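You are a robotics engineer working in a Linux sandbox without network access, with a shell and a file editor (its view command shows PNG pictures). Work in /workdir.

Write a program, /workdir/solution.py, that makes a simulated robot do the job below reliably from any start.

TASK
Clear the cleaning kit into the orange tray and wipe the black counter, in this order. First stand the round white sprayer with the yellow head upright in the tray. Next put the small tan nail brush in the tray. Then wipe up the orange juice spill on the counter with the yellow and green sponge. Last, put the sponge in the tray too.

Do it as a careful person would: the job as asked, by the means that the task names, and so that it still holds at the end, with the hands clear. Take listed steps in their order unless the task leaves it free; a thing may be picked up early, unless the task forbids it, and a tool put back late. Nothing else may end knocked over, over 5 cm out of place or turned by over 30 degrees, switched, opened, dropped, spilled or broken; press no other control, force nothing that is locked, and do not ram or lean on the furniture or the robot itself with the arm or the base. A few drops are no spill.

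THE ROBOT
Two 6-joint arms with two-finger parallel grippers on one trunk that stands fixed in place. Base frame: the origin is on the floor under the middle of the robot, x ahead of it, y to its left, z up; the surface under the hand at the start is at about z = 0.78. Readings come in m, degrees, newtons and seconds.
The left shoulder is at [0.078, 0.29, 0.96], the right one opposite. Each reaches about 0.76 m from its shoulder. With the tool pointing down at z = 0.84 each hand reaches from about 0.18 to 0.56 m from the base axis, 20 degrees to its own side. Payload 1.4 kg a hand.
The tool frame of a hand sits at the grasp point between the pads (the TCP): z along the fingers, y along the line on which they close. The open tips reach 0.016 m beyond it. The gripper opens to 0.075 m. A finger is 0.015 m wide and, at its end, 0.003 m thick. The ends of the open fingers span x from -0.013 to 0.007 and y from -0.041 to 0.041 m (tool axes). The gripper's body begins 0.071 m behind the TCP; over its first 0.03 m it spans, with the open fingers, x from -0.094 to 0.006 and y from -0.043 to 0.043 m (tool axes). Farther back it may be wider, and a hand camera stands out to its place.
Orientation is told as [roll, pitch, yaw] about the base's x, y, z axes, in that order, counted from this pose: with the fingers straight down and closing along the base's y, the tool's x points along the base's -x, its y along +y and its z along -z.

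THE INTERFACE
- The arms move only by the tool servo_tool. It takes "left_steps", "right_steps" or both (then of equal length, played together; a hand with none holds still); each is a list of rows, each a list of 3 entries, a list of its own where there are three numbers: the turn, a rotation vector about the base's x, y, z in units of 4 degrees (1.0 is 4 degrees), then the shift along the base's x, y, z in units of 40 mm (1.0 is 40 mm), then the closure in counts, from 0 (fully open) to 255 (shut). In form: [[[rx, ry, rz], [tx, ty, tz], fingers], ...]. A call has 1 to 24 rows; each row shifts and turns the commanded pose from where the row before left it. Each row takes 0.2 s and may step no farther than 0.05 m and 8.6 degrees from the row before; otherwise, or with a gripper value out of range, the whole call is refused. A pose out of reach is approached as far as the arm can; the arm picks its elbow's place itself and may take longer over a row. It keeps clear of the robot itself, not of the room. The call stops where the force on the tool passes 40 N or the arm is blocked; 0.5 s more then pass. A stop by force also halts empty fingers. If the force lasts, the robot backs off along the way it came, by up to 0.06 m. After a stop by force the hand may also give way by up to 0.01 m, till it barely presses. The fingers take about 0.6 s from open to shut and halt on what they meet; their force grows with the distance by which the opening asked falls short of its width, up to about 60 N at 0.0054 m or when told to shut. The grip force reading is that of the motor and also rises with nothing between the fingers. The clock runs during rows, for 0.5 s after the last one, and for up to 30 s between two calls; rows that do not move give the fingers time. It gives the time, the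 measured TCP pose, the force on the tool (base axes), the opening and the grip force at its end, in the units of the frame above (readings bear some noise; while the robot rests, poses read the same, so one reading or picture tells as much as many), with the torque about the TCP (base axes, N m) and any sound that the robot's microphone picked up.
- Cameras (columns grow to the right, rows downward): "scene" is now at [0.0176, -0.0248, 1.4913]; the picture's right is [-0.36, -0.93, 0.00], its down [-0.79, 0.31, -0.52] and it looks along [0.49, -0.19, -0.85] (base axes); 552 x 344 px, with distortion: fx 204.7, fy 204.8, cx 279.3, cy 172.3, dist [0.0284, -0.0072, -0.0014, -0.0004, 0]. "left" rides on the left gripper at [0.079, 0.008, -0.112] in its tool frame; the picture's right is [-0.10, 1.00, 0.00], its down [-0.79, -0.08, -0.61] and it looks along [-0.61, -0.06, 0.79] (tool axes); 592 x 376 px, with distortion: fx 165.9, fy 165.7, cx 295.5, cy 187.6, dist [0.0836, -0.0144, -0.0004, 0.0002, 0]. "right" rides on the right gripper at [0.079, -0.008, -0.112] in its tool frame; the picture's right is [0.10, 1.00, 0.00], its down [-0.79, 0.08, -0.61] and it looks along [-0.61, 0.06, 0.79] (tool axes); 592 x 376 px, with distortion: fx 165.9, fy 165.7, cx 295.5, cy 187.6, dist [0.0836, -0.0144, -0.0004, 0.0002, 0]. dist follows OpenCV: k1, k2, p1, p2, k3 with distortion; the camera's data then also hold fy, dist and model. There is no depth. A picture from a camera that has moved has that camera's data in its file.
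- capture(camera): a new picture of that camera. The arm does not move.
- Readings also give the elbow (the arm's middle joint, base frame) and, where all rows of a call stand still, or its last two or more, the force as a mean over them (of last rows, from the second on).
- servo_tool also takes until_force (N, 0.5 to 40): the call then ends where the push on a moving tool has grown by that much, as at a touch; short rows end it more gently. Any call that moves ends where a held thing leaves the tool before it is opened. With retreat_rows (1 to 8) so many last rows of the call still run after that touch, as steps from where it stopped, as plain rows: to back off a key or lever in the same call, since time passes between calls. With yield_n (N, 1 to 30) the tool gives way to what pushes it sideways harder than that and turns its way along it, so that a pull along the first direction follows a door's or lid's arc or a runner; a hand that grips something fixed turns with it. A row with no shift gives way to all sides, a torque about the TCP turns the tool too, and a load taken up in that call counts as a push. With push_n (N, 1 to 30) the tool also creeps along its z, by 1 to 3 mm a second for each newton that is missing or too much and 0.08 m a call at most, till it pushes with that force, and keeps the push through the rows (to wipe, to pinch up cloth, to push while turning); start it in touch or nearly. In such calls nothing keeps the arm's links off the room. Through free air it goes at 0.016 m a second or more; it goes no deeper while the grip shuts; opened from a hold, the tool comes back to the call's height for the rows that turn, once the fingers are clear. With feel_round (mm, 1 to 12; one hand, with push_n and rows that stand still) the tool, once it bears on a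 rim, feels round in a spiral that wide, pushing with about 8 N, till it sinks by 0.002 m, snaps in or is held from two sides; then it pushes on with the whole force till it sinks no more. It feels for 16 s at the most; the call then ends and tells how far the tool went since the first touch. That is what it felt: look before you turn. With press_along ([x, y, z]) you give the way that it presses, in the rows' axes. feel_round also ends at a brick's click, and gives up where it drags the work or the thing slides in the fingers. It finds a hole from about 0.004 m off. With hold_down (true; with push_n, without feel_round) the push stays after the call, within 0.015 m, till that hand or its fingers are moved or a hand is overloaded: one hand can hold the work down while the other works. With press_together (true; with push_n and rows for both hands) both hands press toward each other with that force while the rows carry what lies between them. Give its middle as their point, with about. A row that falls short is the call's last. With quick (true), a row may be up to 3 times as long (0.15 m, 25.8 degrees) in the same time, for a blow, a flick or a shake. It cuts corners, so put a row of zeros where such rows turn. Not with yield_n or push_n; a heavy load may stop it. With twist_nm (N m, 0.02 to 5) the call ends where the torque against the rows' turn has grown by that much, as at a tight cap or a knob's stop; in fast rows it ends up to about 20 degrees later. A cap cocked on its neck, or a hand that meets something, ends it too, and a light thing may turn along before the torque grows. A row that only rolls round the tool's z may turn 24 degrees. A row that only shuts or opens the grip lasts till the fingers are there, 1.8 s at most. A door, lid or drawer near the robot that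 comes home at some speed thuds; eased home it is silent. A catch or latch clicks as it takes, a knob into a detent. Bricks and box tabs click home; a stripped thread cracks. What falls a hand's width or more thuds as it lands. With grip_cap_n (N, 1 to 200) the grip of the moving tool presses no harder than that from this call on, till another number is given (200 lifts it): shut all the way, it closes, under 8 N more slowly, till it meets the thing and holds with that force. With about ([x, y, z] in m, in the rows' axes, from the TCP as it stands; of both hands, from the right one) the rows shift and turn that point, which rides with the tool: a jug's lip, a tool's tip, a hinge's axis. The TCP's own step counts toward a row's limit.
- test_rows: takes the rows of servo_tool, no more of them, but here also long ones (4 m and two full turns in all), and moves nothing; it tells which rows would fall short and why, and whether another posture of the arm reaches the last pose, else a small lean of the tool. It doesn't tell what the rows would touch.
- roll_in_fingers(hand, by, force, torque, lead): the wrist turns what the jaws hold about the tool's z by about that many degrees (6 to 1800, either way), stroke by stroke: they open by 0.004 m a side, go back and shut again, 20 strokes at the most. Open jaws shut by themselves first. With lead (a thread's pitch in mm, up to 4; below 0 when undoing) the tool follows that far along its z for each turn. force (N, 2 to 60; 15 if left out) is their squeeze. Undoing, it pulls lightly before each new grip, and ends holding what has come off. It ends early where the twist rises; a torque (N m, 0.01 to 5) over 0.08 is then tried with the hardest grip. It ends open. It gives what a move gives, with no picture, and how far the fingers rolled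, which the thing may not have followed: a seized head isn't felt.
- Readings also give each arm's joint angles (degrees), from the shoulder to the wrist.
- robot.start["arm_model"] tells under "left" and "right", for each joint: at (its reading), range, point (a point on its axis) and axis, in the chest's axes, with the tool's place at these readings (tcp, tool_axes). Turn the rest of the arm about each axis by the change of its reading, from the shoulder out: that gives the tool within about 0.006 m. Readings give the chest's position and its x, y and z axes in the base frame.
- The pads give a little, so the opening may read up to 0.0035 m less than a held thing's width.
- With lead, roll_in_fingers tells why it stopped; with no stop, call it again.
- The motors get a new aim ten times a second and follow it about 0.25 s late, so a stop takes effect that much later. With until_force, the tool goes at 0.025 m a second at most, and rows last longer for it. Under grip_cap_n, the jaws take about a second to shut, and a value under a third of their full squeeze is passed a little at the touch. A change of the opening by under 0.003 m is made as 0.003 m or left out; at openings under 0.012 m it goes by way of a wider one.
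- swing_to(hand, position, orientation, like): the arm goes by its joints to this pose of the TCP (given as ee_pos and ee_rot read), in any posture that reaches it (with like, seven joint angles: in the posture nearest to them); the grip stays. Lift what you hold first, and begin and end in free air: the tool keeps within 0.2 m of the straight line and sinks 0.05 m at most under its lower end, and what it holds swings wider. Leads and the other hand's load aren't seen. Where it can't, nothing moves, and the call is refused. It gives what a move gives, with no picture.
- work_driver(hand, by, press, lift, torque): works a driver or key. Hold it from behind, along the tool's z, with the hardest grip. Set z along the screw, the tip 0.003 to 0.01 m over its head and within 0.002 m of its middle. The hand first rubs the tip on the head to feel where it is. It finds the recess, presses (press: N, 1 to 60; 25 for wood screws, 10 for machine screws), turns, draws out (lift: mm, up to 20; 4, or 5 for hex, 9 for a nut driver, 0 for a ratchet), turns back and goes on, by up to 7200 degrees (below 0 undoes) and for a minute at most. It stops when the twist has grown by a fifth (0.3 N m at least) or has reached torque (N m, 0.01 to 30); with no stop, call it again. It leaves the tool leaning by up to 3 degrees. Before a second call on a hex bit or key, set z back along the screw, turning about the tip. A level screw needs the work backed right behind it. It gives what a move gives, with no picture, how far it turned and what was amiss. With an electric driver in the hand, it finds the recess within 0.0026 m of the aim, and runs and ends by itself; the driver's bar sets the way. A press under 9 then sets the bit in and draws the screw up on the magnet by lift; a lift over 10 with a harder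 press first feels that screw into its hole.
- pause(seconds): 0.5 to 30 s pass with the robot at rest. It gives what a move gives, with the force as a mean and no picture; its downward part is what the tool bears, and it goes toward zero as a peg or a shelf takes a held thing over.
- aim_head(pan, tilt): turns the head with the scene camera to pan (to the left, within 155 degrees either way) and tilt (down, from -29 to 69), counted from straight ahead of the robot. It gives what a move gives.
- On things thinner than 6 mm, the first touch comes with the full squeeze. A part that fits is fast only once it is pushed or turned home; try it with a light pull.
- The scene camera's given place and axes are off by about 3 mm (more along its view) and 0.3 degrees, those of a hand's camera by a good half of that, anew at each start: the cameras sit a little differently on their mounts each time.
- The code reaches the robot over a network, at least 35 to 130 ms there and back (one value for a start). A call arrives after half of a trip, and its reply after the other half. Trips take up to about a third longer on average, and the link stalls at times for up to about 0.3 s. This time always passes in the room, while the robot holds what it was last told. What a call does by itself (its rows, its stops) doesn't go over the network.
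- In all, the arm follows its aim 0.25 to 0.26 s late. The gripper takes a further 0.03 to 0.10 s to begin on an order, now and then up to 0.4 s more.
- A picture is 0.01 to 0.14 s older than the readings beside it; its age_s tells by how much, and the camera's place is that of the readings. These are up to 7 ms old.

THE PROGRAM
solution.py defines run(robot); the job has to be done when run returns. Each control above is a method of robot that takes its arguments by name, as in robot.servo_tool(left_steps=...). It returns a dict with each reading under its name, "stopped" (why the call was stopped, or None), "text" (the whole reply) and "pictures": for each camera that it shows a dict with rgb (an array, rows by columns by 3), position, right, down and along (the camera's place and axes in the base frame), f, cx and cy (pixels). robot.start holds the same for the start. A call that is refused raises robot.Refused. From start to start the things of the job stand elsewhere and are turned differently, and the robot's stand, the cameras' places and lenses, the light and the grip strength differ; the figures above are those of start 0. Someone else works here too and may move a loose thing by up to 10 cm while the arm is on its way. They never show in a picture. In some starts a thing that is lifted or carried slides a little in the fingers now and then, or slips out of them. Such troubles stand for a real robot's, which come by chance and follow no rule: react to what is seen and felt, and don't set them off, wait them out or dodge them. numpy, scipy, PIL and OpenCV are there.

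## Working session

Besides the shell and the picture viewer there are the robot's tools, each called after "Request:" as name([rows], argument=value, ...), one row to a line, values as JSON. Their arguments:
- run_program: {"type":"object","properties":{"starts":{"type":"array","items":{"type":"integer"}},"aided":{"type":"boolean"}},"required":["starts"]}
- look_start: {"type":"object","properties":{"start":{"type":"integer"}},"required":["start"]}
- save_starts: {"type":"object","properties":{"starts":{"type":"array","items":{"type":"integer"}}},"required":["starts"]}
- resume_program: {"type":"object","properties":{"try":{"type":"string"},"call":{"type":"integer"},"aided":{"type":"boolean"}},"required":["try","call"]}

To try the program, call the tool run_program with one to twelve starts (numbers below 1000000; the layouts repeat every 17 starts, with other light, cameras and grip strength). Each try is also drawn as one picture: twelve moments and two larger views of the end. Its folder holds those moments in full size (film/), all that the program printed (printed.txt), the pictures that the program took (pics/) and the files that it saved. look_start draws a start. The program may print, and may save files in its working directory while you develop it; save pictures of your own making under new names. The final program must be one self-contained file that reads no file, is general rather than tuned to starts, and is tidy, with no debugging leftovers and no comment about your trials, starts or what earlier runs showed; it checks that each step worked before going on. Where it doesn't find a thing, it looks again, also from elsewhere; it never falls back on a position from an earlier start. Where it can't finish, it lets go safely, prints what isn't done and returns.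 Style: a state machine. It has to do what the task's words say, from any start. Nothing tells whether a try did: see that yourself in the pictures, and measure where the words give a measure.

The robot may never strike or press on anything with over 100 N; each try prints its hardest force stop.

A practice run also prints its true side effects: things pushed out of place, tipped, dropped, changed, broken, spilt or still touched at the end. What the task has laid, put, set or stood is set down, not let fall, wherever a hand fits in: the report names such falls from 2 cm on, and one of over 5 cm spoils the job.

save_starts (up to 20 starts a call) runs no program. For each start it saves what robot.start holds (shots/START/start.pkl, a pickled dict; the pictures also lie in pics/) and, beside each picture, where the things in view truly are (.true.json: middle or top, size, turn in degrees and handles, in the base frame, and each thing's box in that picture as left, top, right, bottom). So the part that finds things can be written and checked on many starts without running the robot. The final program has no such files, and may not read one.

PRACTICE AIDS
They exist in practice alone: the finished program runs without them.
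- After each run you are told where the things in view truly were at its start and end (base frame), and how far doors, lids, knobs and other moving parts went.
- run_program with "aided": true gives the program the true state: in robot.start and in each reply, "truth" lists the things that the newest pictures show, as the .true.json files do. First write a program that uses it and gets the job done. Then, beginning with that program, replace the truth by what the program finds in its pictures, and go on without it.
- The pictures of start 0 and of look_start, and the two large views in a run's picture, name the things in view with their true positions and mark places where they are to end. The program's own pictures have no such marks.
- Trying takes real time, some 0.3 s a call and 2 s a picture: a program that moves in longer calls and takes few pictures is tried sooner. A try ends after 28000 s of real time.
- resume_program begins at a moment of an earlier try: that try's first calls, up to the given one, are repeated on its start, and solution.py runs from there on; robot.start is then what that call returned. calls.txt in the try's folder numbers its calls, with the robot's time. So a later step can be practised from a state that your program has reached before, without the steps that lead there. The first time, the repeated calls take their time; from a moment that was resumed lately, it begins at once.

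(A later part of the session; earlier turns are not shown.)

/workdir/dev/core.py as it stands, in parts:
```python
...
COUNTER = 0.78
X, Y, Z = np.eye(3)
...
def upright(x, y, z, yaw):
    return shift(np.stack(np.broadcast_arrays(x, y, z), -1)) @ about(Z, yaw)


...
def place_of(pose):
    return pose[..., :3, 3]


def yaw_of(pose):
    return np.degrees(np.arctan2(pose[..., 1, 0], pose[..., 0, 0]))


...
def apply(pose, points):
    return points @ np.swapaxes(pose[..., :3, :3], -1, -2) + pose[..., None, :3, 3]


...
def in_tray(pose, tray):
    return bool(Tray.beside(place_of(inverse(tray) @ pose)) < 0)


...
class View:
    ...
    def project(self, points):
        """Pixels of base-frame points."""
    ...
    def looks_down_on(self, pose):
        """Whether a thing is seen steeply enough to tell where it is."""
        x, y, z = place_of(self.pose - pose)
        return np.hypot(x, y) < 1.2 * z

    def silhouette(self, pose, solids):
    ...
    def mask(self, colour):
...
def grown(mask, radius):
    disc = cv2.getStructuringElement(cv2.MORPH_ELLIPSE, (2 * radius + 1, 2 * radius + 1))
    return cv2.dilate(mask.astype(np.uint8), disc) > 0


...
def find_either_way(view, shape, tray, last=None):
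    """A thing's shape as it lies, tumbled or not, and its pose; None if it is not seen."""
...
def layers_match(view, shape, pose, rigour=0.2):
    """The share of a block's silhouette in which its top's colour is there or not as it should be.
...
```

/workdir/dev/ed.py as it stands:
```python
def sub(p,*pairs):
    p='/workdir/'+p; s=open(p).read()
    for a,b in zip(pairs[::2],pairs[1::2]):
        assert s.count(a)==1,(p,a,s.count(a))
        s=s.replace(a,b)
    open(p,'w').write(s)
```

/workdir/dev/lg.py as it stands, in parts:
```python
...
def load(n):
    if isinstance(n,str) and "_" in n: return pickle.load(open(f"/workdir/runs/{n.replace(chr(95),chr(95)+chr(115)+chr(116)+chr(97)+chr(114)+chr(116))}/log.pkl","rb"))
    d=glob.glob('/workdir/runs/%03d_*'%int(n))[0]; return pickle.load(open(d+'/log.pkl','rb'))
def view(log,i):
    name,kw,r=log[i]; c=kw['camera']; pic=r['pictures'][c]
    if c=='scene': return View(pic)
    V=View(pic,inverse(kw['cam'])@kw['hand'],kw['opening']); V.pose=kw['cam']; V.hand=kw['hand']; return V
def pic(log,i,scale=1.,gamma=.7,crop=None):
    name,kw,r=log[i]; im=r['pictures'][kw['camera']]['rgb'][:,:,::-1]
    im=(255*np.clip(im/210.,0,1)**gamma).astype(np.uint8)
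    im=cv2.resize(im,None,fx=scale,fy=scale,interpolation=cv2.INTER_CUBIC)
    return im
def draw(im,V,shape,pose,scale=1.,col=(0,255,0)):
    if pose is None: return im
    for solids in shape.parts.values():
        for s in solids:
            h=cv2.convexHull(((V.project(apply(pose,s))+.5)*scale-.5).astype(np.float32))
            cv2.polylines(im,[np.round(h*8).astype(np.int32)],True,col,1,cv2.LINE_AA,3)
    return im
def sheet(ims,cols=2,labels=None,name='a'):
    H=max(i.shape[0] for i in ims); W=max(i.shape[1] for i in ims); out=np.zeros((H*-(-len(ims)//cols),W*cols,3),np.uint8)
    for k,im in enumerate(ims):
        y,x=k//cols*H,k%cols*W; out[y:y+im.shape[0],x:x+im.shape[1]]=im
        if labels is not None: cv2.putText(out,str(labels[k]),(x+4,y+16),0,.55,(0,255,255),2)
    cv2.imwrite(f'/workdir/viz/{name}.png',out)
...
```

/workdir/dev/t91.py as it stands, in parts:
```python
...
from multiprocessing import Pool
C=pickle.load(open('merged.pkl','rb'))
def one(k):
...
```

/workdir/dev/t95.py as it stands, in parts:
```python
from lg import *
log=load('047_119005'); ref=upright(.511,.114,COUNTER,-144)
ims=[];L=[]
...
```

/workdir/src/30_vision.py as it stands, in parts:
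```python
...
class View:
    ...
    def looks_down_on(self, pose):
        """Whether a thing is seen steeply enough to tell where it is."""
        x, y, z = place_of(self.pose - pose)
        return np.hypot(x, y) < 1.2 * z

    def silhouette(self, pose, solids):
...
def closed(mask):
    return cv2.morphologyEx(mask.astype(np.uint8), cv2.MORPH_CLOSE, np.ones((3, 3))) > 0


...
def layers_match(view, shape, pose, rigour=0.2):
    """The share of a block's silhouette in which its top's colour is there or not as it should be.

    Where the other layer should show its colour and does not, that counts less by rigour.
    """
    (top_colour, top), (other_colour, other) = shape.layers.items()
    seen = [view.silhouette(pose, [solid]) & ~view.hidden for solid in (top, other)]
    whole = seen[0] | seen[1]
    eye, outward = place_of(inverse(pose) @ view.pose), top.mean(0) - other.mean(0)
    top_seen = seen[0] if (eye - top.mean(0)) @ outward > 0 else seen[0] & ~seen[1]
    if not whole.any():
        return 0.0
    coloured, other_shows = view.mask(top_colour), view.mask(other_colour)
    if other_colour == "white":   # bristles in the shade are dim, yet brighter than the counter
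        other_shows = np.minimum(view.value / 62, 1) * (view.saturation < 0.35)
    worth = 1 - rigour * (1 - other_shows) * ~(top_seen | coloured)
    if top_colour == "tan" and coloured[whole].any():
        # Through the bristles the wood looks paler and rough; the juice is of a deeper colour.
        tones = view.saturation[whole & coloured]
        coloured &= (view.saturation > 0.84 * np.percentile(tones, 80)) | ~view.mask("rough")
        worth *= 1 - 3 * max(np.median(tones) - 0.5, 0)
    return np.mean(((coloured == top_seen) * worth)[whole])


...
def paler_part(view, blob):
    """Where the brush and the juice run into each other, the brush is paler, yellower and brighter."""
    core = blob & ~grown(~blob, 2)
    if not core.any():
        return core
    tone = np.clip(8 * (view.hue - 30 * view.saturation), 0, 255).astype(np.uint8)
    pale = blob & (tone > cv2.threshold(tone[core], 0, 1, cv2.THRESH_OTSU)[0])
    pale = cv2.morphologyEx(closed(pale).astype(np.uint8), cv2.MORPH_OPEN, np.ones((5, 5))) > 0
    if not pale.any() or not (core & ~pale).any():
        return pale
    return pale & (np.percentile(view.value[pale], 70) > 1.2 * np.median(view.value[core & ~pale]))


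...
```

View /workdir/viz/a.png

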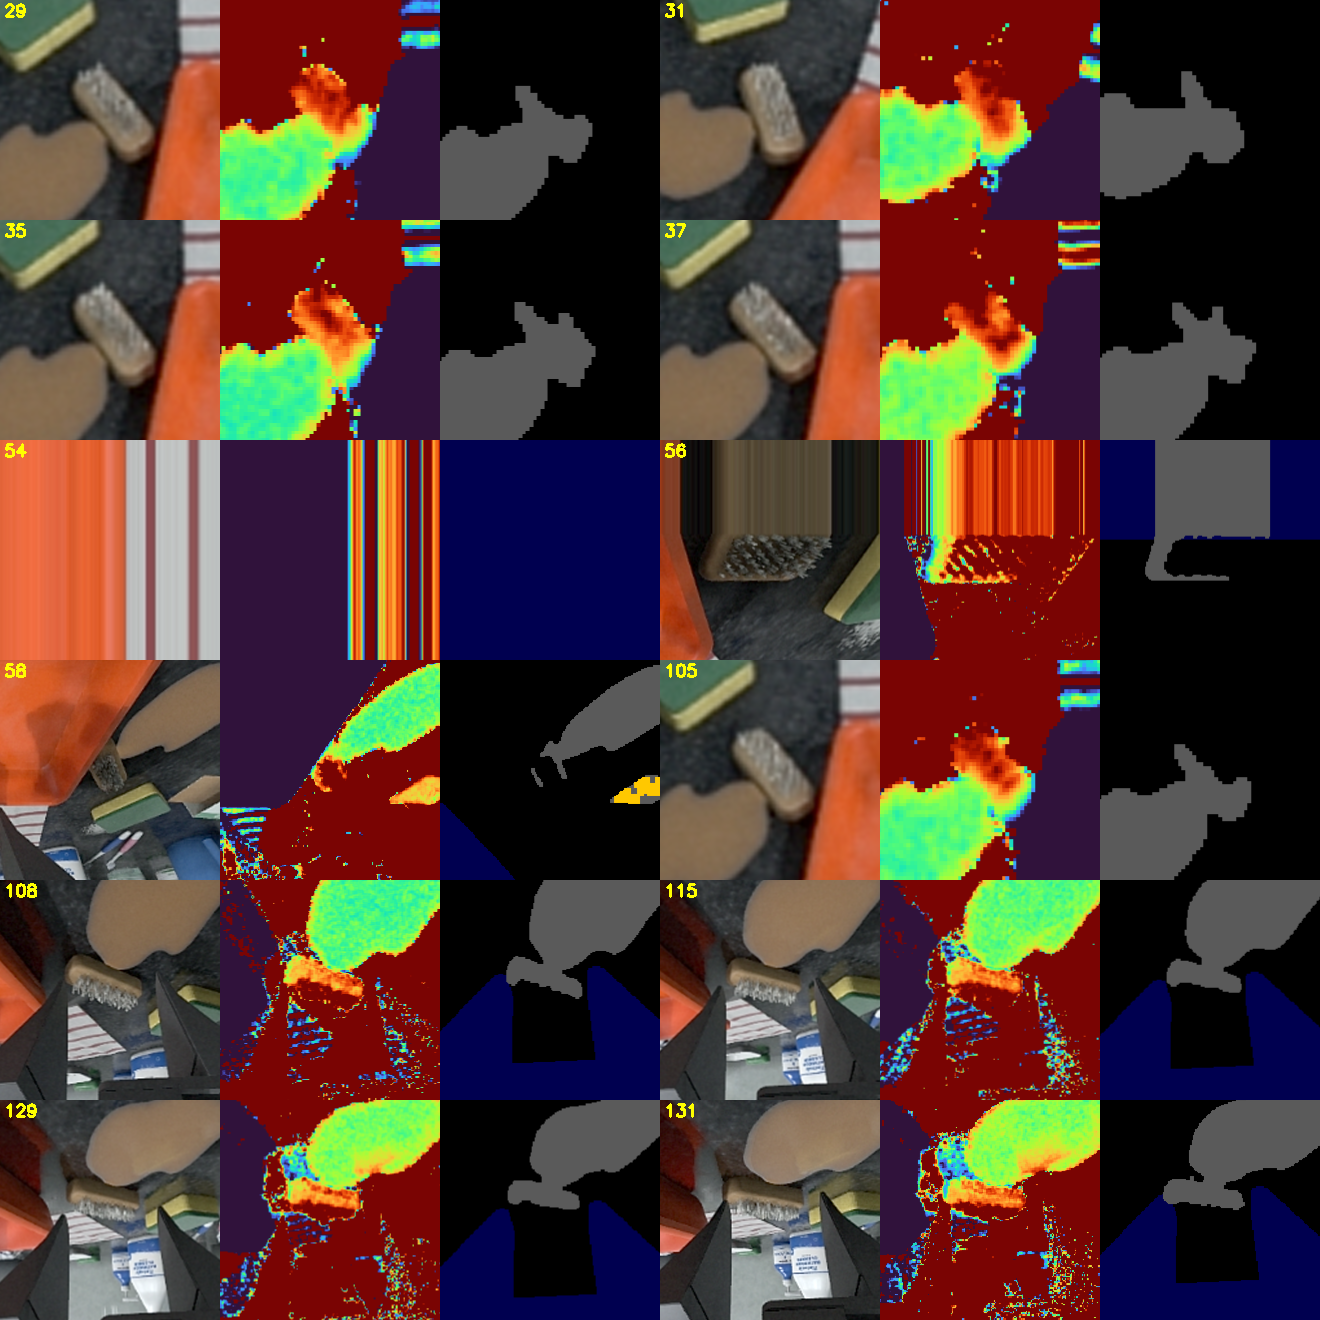

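```bash
cd /workdir/dev && cat > t96.py <<'E'
from lg import *
import os,core
from multiprocessing import Pool
def one(d):
    try: log=pickle.load(open(d+'/log.pkl','rb'))
    except Exception: return []
    out=[]; st=None; run=os.path.basename(d)
    for i,e in enumerate(log):
        if e[0]=='capture' and st and 'things' in st[1] and (e[1]['camera']=='scene' or 'hand' in e[1]):
            nx=([s[1] for f in log[i:] for s in f[1].get('states',[])]+[st[1]])[0]['things']
            cam=e[1]['camera']; sh=next((k for k in nx if 'Brush' in k),None); ref=nx.get(sh)
            ok=sh and 'Tray' in nx and not in_tray(ref,nx['Tray']) and ((cam=='scene' and st[0]=='survey') or (cam!='scene' and st[0] in('reach','grasp','nudge') and 'Brush' in (st[1]['shape'] or '') and not e[1].get('load') and e[1]['hand'][2,3]>.825))
            if ok and st[1].get('spill'):
                V=view(log,i); tone=V.hue-30*V.saturation; tan=V.mask('tan')&~V.hidden
                wood=V.silhouette(ref,getattr(core,sh).parts['tan']); j=V.silhouette(np.eye(4),[st[1]['spill']['outset']])&~grown(wood,6)&tan
                w=wood&tan
                f=lambda m:(np.median(tone[m]),np.median(V.saturation[m]),np.median(V.value[m]),np.percentile(tone[m],75)) if m.sum()>40 else (np.nan,)*4
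                out.append((cam=='scene',sh,run,i,f(w) if w.sum()>.5*(wood&~V.hidden).sum() else (np.nan,)*4,f(j)))
        for s in e[1].get('states',[]): st=s
    return out
if __name__=='__main__':
    ds=[d for d in sorted(glob.glob('/workdir/runs/0*_*')) if 20<=int(os.path.basename(d)[:3])<=46 and '119005' not in d]
    R=sum(Pool(8).map(one,ds),[]); pickle.dump(R,open('tones.pkl','wb'))
    for head in (True,False):
        for sh in ('Brush','BrushOnSide','BrushOnBack'):
            a=np.array([r[4] for r in R if r[0]==head and r[1]==sh]); print('head' if head else 'hand',sh,len(a),'tone',np.nanpercentile(a[:,0],[0,1,5,50,95]).round(1),'sat',np.nanpercentile(a[:,1],[5,50,95,99,100]).round(2))
        a=np.array([r[5] for r in R if r[0]==head]); print('   juice tone',np.nanpercentile(a[:,0],[5,50,95,99,100]).round(1),'sat',np.nanpercentile(a[:,1],[0,1,5,50,95]).round(2))
        g=np.array([r[4][0]-r[5][0] for r in R if r[0]==head]); print('   gap',np.nanpercentile(g,[0,1,5,50,95]).round(1))
    print(sorted([(round(float(r[4][0]),1),r[1],r[2],r[3]) for r in R if r[4][0]<11.5])[:30])
E
python3 t96.py
```

```text
head Brush 303 tone [ 8.8  9.9 10.8 13.5 14.2] sat [0.47 0.49 0.52 0.52 0.52]
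head BrushOnSide 65 tone [ 9.2  9.2  9.4 10.7 14.4] sat [0.46 0.51 0.52 0.53 0.53]
head BrushOnBack 2 tone [14.3 14.3 14.3 14.4 14.6] sat [0.45 0.45 0.46 0.46 0.46]
   juice tone [7.6 8.1 8.7 8.8 9.4] sat [0.53 0.58 0.59 0.6  0.62]
   gap [0.8 1.1 1.9 5.2 6.2]
hand Brush 421 tone [ 8.  11.8 13.1 14.1 15.7] sat [0.43 0.48 0.5  0.52 0.61]
hand BrushOnSide 32 tone [13.4 13.5 13.7 14.7 15.8] sat [0.47 0.48 0.5  0.5  0.5 ]
hand BrushOnBack 22 tone [13.1 13.1 13.1 13.7 16.4] sat [0.42 0.47 0.52 0.55 0.55]
   juice tone [ 7.7  8.9 11.  13.2 13.9] sat [0.35 0.41 0.48 0.55 0.61]
   gap [-0.3  0.1  3.   5.3  6.7]
[(8.0, 'Brush', '042_start16', 386), (8.1, 'Brush', '042_start16', 324), (8.8, 'Brush', '044_start5', 157), (8.9, 'Brush', '044_start5', 134), (9.2, 'BrushOnSide', '041_start13', 78), (9.2, 'BrushOnSide', '041_start13', 91), (9.4, 'BrushOnSide', '041_start13', 76), (9.4, 'BrushOnSide', '041_start13', 82), (9.4, 'BrushOnSide', '041_start13', 93), (9.7, 'Brush', '044_start5', 146), (9.7, 'BrushOnSide', '042_start2', 111), (9.8, 'BrushOnSide', '041_start13', 80), (9.9, 'Brush', '044_start5', 110), (10.0, 'Brush', '044_start10', 88), (10.0, 'BrushOnSide', '042_start16', 92), (10.1, 'Brush', '044_start13', 78), (10.2, 'Brush', '042_start13', 77), (10.3, 'Brush', '044_start10', 77), (10.3, 'BrushOnSide', '044_start6', 78), (10.4, 'Brush', '044_start5', 181), (10.4, 'BrushOnSide', '041_start16', 91), (10.4, 'BrushOnSide', '041_start16', 140), (10.4, 'BrushOnSide', '041_start16', 180), (10.4, 'BrushOnSide', '042_start16', 77), (10.4, 'BrushOnSide', '042_start16', 94), (10.4, 'BrushOnSide', '042_start16', 210), (10.4, 'BrushOnSide', '042_start16', 216), (10.5, 'Brush', '044_start16', 79), (10.5, 'Brush', '044_start5', 88), (10.5, 'BrushOnSide', '041_start6', 112)]
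```

```bash
cd /workdir/dev && cat > t97.py <<'E'
"""negatives: pictures with juice but no brush on the counter"""
from lg import *
import os,core
from multiprocessing import Pool
def collect(d):
    log=pickle.load(open(d+'/log.pkl','rb')); out=[]; st=None; run=os.path.basename(d)
    for i,e in enumerate(log):
        if e[0]=='capture' and st and (e[1]['camera']=='scene' or 'hand' in e[1]):
            nx=([s[1] for f in log[i:] for s in f[1].get('states',[])]+[st[1]])[0]['things']; cam=e[1]['camera']
            if 'Brush' in nx and 'Tray' in nx and in_tray(nx['Brush'],nx['Tray']) and st[1].get('spill') and len(st[1]['spill']['juice']) and ((cam=='scene' and st[0] in('survey','inspect')) or (cam=='left' and st[0] in('reach','grasp','wipe','nudge'))):
                mid=st[1]['spill']['outset'].mean(0)
                out.append(dict(run=run,i=i,cam=cam,tray=nx['Tray'],last=None if cam=='scene' else upright(*mid,0),ref=upright(*mid,0),entry=(e[0],{k:v for k,v in e[1].items() if k!='states'},e[2])))
        for s in e[1].get('states',[]): st=s
    return out
if not os.path.exists('neg.pkl'):
    ds=[d for d in sorted(glob.glob('/workdir/runs/0*_*')) if os.path.basename(d)[:3] in('033','035','037','039','045','046')]
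    pickle.dump(sum(map(collect,ds),[]),open('neg.pkl','wb'))
C=pickle.load(open('neg.pkl','rb'))
_ft=core.find_block
core.find_block=lambda view,shape,*a: None if shape is BrushTop else _ft(view,shape,*a)
def one(k):
    o=C[k]; V=view([o['entry']],0); f=core.find_either_way(V,Brush,o['tray'],o['last'])
    if f and in_tray(f[1],o['tray']): f=None
    return f and (f[0].__name__,f[1],layers_match(V,*f))
def crop(k,f,size=190):
    o=C[k]; V=view([o['entry']],0); half=28 if o['cam']=='scene' else 85; s=size/2/half
    im=pic([o['entry']],0,s); draw(im,V,getattr(core,f[0]),f[1],s,(0,255,0) if f[0] in('Brush','Sponge') else (255,0,255))
    c=V.project(place_of(f[1])[None]+0.02*Z)[0]*s
    return cv2.getRectSubPix(im,(size,size),tuple(map(float,c)))
if __name__=='__main__':
    with Pool(8) as p: R=p.map(one,range(len(C)))
    print(Counter((o['cam'],f and f[0]) for o,f in zip(C,R)))
    bad=[k for k in range(len(C)) if R[k]][:42]
    if bad: sheet([crop(k,R[k]) for k in bad],7,['%d %s %.2f'%(k,C[k]['cam'][0],R[k][2]) for k in bad])
E
time python3 t97.py
```

```text
Counter({('left', None): 519, ('scene', None): 233, ('left', 'Brush'): 21, ('left', 'BrushOnSide'): 19, ('left', 'BrushOnBack'): 4})
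real	2m28.889s
user	4m43.965s
sys	0m3.808s
```

View /workdir/viz/a.png

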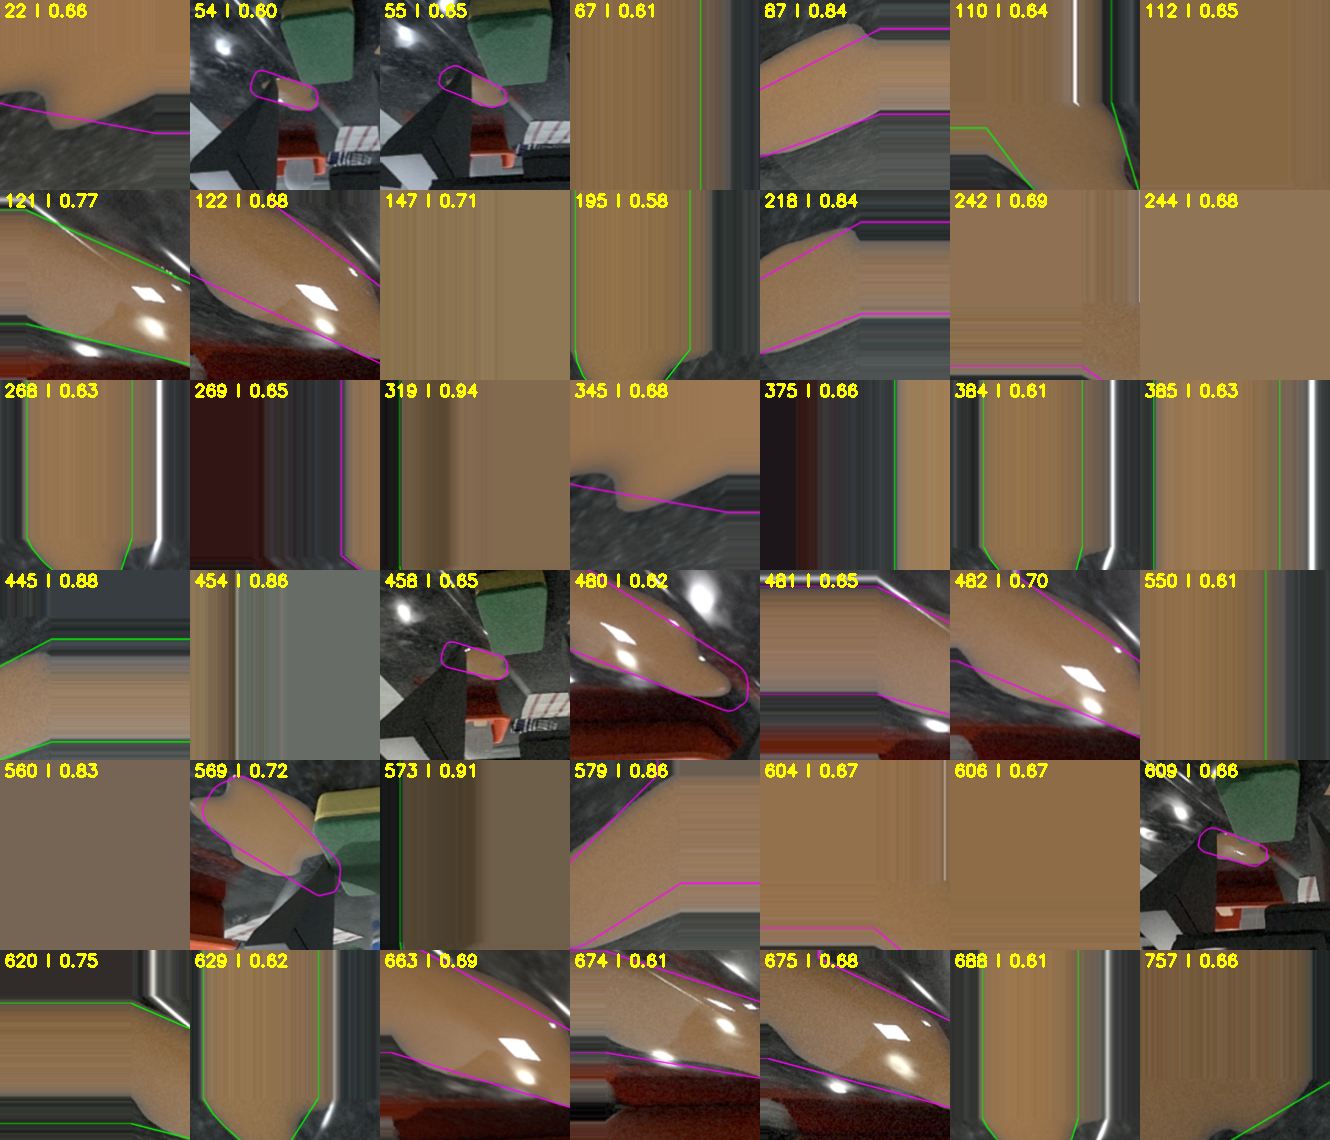

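```bash
cd /workdir/dev && python3 - <<'E'
from ed import sub
sub('src/30_vision.py',
'''    """Where the brush and the juice run into each other, the brush is paler, yellower and brighter."""
    core = blob & ~grown(~blob, 2)
    if not core.any():
        return core
    tone = np.clip(8 * (view.hue - 30 * view.saturation), 0, 255).astype(np.uint8)
    pale = blob & (tone > cv2.threshold(tone[core], 0, 1, cv2.THRESH_OTSU)[0])
    pale = cv2.morphologyEx(closed(pale).astype(np.uint8), cv2.MORPH_OPEN, np.ones((5, 5))) > 0
    if not pale.any() or not (core & ~pale).any():
        return pale
    return pale & (np.percentile(view.value[pale], 70) > 1.2 * np.median(view.value[core & ~pale]))
''',
'''    """Where the brush and the juice run into each other, the brush is the paler and yellower one."""
    core = blob & ~grown(~blob, 2)
    if not core.any():
        return core
    tone = np.clip(8 * (view.hue - 30 * view.saturation), 0, 255).astype(np.uint8)
    pale = blob & (tone > cv2.threshold(tone[core], 0, 1, cv2.THRESH_OTSU)[0])
    return cv2.morphologyEx(closed(pale).astype(np.uint8), cv2.MORPH_OPEN, np.ones((5, 5))) > 0
''',
'''        worth *= 1 - 3 * max(np.median(tones) - 0.5, 0)
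''','''        worth *= np.interp(np.median(tones), (0.52, 0.62), (1.0, 0.3))
''',
'''        """Whether a thing is seen steeply enough to tell where it is."""
        x, y, z = place_of(self.pose - pose)
        return np.hypot(x, y) < 1.2 * z
''',
'''        """Whether a thing is in the picture and seen steeply enough to tell where it is."""
        x, y, z = place_of(self.pose - pose)
        pixel = self.project(apply(pose, 0.02 * Z[None]))[0]
        return np.hypot(x, y) < 1.2 * z and np.all((pixel > 0) & (pixel < self.value.shape[::-1]))
''')
import pickle
from lg import *
C=pickle.load(open('merged.pkl','rb')); C=[o for o in C if o['run']!='047_start119005']
log=load('047_119005'); T=[s for e in log[:12] for n,s in e[1].get('states',[])][-1]['things']['Tray']; ref=upright(.511,.112,COUNTER,-144)
for i in (29,31,33,35,37,67,69,71,73,75,105,112,119,56,58,60,62,64,94,96,98,100,102,108,115,122,129,131):
    e=log[i]; C.append(dict(run='047_start119005',i=i,cam=e[1]['camera'],kind='Brush',shape='BrushOnBack',tray=T,last=None if i<108 or e[1]['camera']=='scene' else ref,ref=ref,entry=(e[0],{k:v for k,v in e[1].items() if k!='states'},e[2])))
pickle.dump(C,open('merged.pkl','wb'))
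E
python3 build.py core; python3 t91.py new2 | cut -c1-2500
```

```text
('l', 'Brush', 'far') 7
('l', 'Brush', 'none') 5
('l', 'Brush', 'off') 12
('l', 'Brush', 'ok') 209
('l', 'BrushOnBack', 'far') 4
('l', 'BrushOnBack', 'none') 8
('l', 'BrushOnBack', 'off') 5
('l', 'BrushOnBack', 'ok') 2
('l', 'BrushOnBack', 'shape') 1
('l', 'BrushOnSide', 'ok') 33
('s', 'Brush', 'off') 1
('s', 'Brush', 'ok') 53
('s', 'BrushOnBack', 'far') 3
('s', 'BrushOnBack', 'none') 10
('s', 'BrushOnSide', 'far') 2
('s', 'BrushOnSide', 'none') 1
('s', 'BrushOnSide', 'ok') 3
('s', 'BrushOnSide', 'shape') 24
[(0, 'far', '018_start13', 50), (5, 'far', '018_start6', 54), (15, 'far', '021_start11011', 70), (30, 'shape', '023_start3003', 8), (32, 'off', '024_start3003', 109), (33, 'off', '024_start3003', 112), (36, 'off', '024_start3003', 123), (39, 'off', '024_start3003', 134), (55, 'off', '029_start41', 90), (62, 'far', '031_start42006', 50), (63, 'off', '031_start42006', 53), (64, 'off', '031_start42006', 56), (90, 'far', '034_start75012', 52), (97, 'far', '035_start86006', 51), (187, 'far', '042_start11', 105), (188, 'far', '042_start11', 108), (192, 'far', '042_start11', 134), (193, 'none', '042_start11', 137), (212, 'none', '042_start16', 261), (213, 'none', '042_start16', 299), (214, 'none', '042_start16', 324), (215, 'none', '042_start16', 361), (216, 'none', '042_start16', 386), (225, 'far', '042_start6', 111), (229, 'off', '042_start6', 141), (231, 'off', '042_start6', 148), (242, 'off', '042_start6', 182), (254, 'off', '044_start16', 117), (255, 'off', '044_start16', 120), (263, 'none', '044_start6', 78), (264, 'far', '044_start6', 80), (266, 'off', '044_start6', 103), (285, 'far', '046_start119005', 50), (355, 'none', '047_start119005', 29), (356, 'none', '047_start119005', 31), (357, 'none',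 '047_start119005', 33), (358, 'none', '047_start119005', 35), (359, 'none', '047_start119005', 37), (360, 'none', '047_start119005', 67), (361, 'none', '047_start119005', 69), (362, 'none', '047_start119005', 71), (363, 'none', '047_start119005', 73), (364, 'none', '047_start119005', 75), (365, 'far', '047_start119005', 105), (366, 'far', '047_start119005', 112), (367, 'far', '047_start119005', 119), (368, 'none', '047_start119005', 56), (369, 'none', '047_start119005', 58), (370, 'off', '047_start119005', 60), (371, 'off', '047_start119005', 62), (372, 'none', '047_start119005', 64), (373, 'none', '047_start119005', 94), (374, 'none', '047_start119005', 96), (375, 'off', '047_start119005', 98), (376, 'off', '047_start119005', 100), (377, 'far', '047_start119005', 102), (379, 'off', '047_start119005', 115), (381, 'none', '047_start119005', 129), (382, 'none', '047_start119005', 131)]
```

View /workdir/viz/a.png

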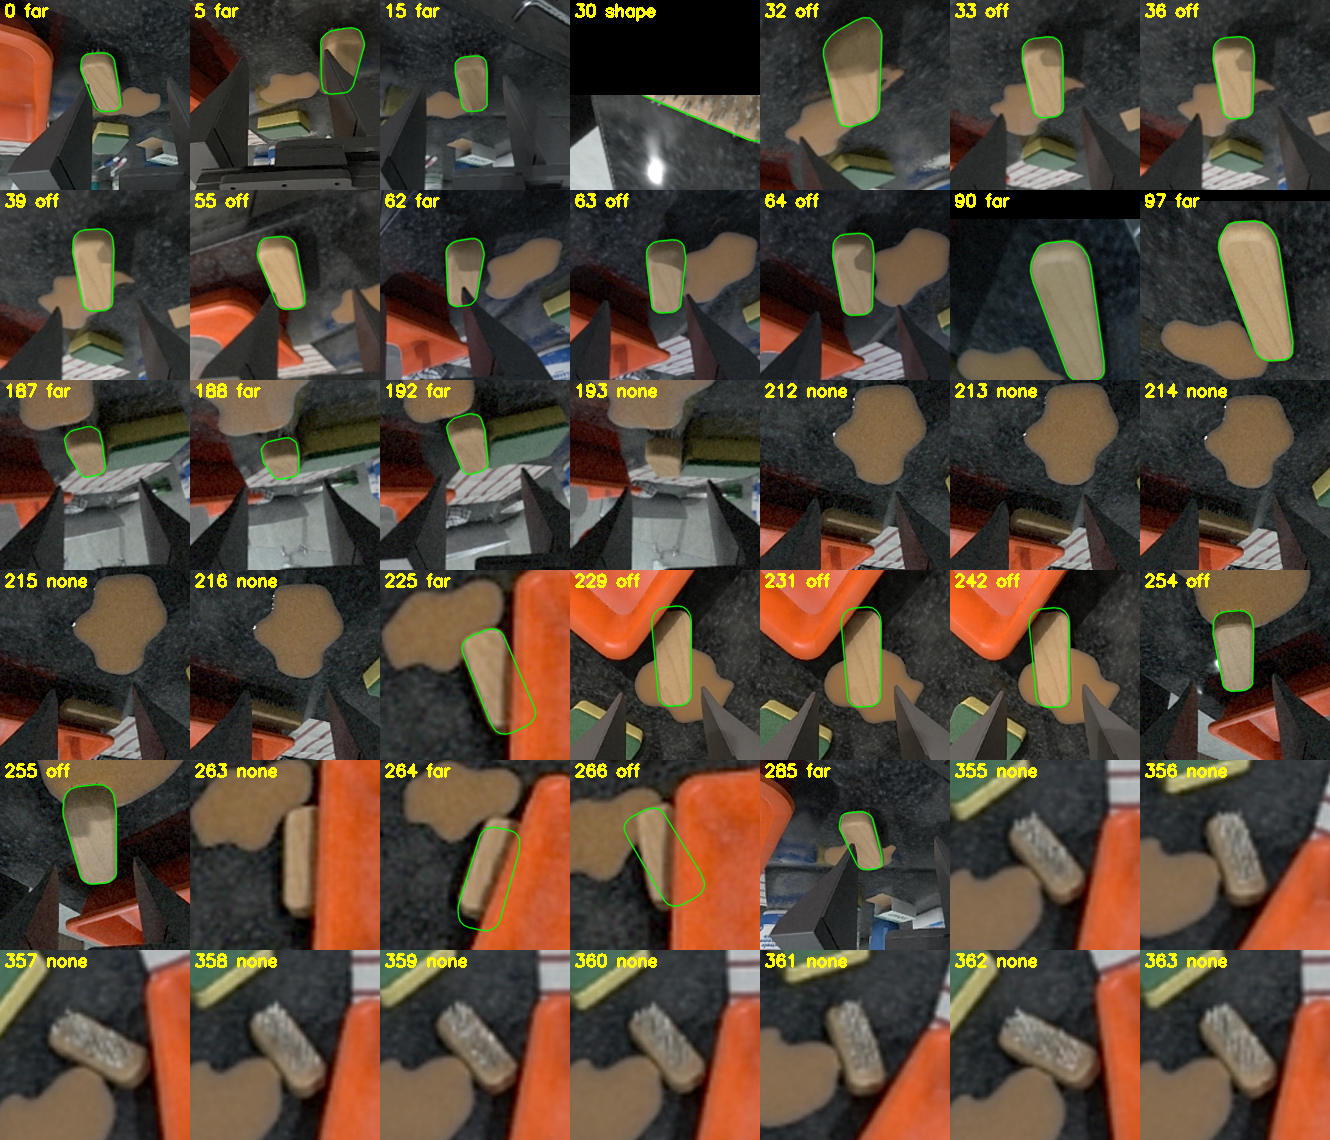

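```bash
cd /workdir/dev && cat > t98.py <<'E'
from t91 import *
ks=[k for k in range(len(C)) if C[k]['run']=='047_start119005']
with Pool(8) as p: R=p.map(one,ks)
for k,f in zip(ks,R):
    o=C[k]; V=view([o['entry']],0)
    print(k,o['i'],o['cam'],f and (f[0],place_of(f[1]).round(3),round(yaw_of(f[1])),round(float(layers_match(V,getattr(core,f[0]),f[1])),2),V.looks_down_on(f[1])))
sheet([crop(k,f) for k,f in zip(ks,R)],7,[C[k]['i'] for k in ks])
E
python3 t98.py; python3 - <<'E'
from t91 import *
o=C[355]; V=view([o['entry']],0); c=V.project(place_of(o['ref'])[None]+0.02*Z)[0].astype(int)
np.set_printoptions(linewidth=220)
s=np.s_[c[1]-13:c[1]+14:2,c[0]-14:c[0]+14]
print(V.hue[s].round().astype(int)); print((100*V.saturation[s]).round().astype(int)); print(V.value[s].round().astype(int))
E
```

```text
355 29 scene None
356 31 scene None
357 33 scene None
358 35 scene None
359 37 scene None
360 67 scene None
361 69 scene None
362 71 scene None
363 73 scene None
364 75 scene None
365 105 scene ('Brush', array([0.46 , 0.131, 0.78 ]), 166, 0.59, np.True_)
366 112 scene ('Brush', array([0.454, 0.133, 0.78 ]), 162, 0.61, np.True_)
367 119 scene ('Brush', array([0.459, 0.132, 0.78 ]), 163, 0.6, np.True_)
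368 56 left None
369 58 left None
370 60 left ('BrushOnBack', array([0.5  , 0.117, 0.78 ]), 37, 0.81, np.True_)
371 62 left ('BrushOnBack', array([0.505, 0.109, 0.78 ]), 37, 0.85, np.True_)
372 64 left None
373 94 left None
374 96 left None
375 98 left ('BrushOnBack', array([0.504, 0.112, 0.78 ]), -153, 0.78, np.True_)
376 100 left ('BrushOnBack', array([0.505, 0.109, 0.78 ]), 38, 0.88, np.True_)
377 102 left ('Brush', array([0.47 , 0.163, 0.78 ]), 99, 0.61, np.True_)
378 108 left ('BrushOnBack', array([0.511, 0.114, 0.78 ]), -144, 0.82, np.True_)
379 115 left ('BrushOnBack', array([0.503, 0.12 , 0.78 ]), 49, 0.78, np.False_)
380 122 left ('BrushOnBack', array([0.511, 0.112, 0.78 ]), -144, 0.87, np.True_)
381 129 left None
382 131 left None
[[ 69  87  88  99 169 200 223 235 224 211 240 360 320 274 287 270 247 227 238 246 246 229 205 215 259 265 229 213]
 [199 198 205 213 207 194 195  13  18  22  21  19  19  17   7 347 317 222 220 232 237 196 195 203 221 207 205 210]
 [191 204 209 199 100  33  24  25  23  24  24  22  21  23  25  24  18 357 243 218 210 207 249 233 234 220 221 233]
 [227 241 288  31  32  29  28  27  27  25  25  26  25  23  23  24  24  23  20 340 195 192 194 200 204 216 241 276]
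 [217 217 237  28  30  28  28  28  28  27  26  26  25  26  26  26  25  26  28  33  44 194 203 217 229 213 192 188]
 [205 199 188  58  32  29  28  28  29  28  27  26  25  25  26  26  26  26  26  27  31  42 239 228 202 224 286 317]
 [201 200 185 182  35  30  29  29  29  29  28  27  26  26  26  26  25  25  25  25  26  28  23  14  14  27  90  17]
 [212 199 199 170 119  45  33  29  29  28  28  28  29  28  28  27  25  26  26  26  25  23  23  23  23  19   8   7]
 [225 351  11  20  23  23  23  25  27  28  28  29  29  29  28  27  27  27  26  25  25  25  24  22  22  22  16  10]
 [ 23  22  21  23  24  24  24  24  25  26  26  28  29  29  28  28  28  27  25  23  23  24  24  24  23  23  19  12]
 [ 24  25  24  24  25  26  26  25  25  26  26  26  27  28  27  26  27  26  25  25  25  26  26  25  22  19  15   8]
 [ 24  25  25  25  26  26  26  26  25  25  24  24  23  24  26  27  27  26  25  25  26  25  23  22  20  16  10   6]
 [ 25  25  25  25  25  25  25  25  25  25  24  23  23  24  27  29  27  26  25  24  24  23  21  19  16  11   5   7]
 [ 25  26  26  26  26  25  25  25  25  25  24  23  23  23  24  27  23  22  22  22  21  21  19  16   9   4   6  10]]
[[10  8  3  1  2  6  5  5  5  5  1  4  4  4  3  3  4  6  6  4  3  3  5  5  4  5  8 14]
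 [ 8 13 13 16 17 12  2  3  8 12 14 14 14 14 10  5  3  4  6  4  2  3  5  4  3  8 13 12]
 [15 16 18 17  6 14 15 16 17 19 21 21 21 21 22 21 14  4  3  8  8  3  2  5  8 11 10  7]
 [12  9  6 23 34 32 29 27 26 25 24 24 22 22 24 25 26 26 17  2 10 14 15 16 12 10  7  8]
 [19 18  8 32 43 41 40 38 33 27 25 25 23 23 24 25 25 27 30 30 12 11 15 10 10 13 11  5]
 [17 16 12 13 42 45 44 42 40 36 31 27 23 22 22 23 24 26 27 26 23 11  4  6  5  3  5 10]
 [18 17 13  8 23 48 48 47 45 42 38 33 28 28 27 26 23 25 25 22 20 20 22 20 12  2  2 12]
 [17 12  5  3  5 18 46 52 50 46 45 43 38 35 32 30 28 26 25 24 24 26 30 37 45 28 14 27]
 [ 8  5 13 25 33 39 43 49 55 56 53 48 44 41 38 35 34 32 30 30 29 29 31 35 41 47 44 53]
 [31 35 37 40 44 46 48 49 51 52 53 58 55 48 44 42 38 35 33 33 33 34 37 42 44 47 57 81]
 [44 47 50 52 53 54 55 55 56 56 55 54 56 57 50 45 43 40 38 39 42 46 47 48 49 53 68 91]
 [53 54 55 56 56 57 57 57 56 56 54 52 50 53 57 51 47 46 47 48 48 48 48 49 57 70 86 93]
 [56 56 57 57 56 57 57 56 55 54 52 49 45 47 61 60 53 52 52 51 50 52 59 70 79 87 96 92]
 [57 57 57 57 57 57 57 56 55 54 53 49 43 38 40 50 54 57 58 57 57 58 64 77 89 97 98 91]]
[[ 17  17  17  17  17  18  20  20  19  20  26  37  31  27  27  28  27  25  25  28  30  29  26  25  26  24  21  18]
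 [ 15  15  16  14  14  17  23  27  39  47  61  78  64  40  28  26  26  25  25  29  30  27  25  24  23  20  19  19]
 [ 15  15  14  11  13  33  64  75  88  85  85  91  94  82  57  36  26  22  21  22  23  23  21  19  19  20  22  23]
 [ 16  16  12  12  28  59  79  82  83  83  85  86  99  97  90  81  59  34  21  18  16  15  14  14  16  19  18  16]
 [ 13  12  10  13  34  65  80  84  89  96  96  83  90  90  91  95  95  75  42  19  11  12  13  14  13  11   9   9]
 [ 15  15  12  10  19  41  63  79  88  90  88  85  87  85  86  88  95  92  81  62  36  17  14  14  12  11  10  11]
 [ 14  14  14  11   8  15  33  52  71  83  85  88  88  78  73  75  87  81  84  97  87  49  23  14  11  11  12  13]
 [ 14  15  17  14   9   6  10  21  40  60  75  80  81  77  72  68  72  73  79  86  90  81  62  34  17  13  15  17]
 [ 14  14  16  19  22  25  28  31  36  44  56  70  81  83  82  78  75  71  68  68  76  85  88  74  50  26  17  19]
 [ 28  43  55  63  68  72  75  77  78  79  74  64  65  77  86  86  84  79  73  73  79  86  92  88  81  61  35  25]
 [ 69  76  79  81  83  84  85  85  86  87  88  84  71  63  72  84  89  93  97  96  93  93  94  93  89  71  44  35]
 [ 82  83  84  85  86  85  86  87  87  87  86  83  73  54  45  59  81  96 102 104 104 104  99  91  73  53  41  48]
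 [ 85  86  87  88  88  87  87  87  87  86  83  78  67  44  24  27  47  69  85  93  95  87  69  50  39  31  30  57]
 [ 88  89  90  90  90  90  89  87  86  85  83  80  72  52  26  14  19  32  43  52  55  51  38  23  15  15  29  71]]
```

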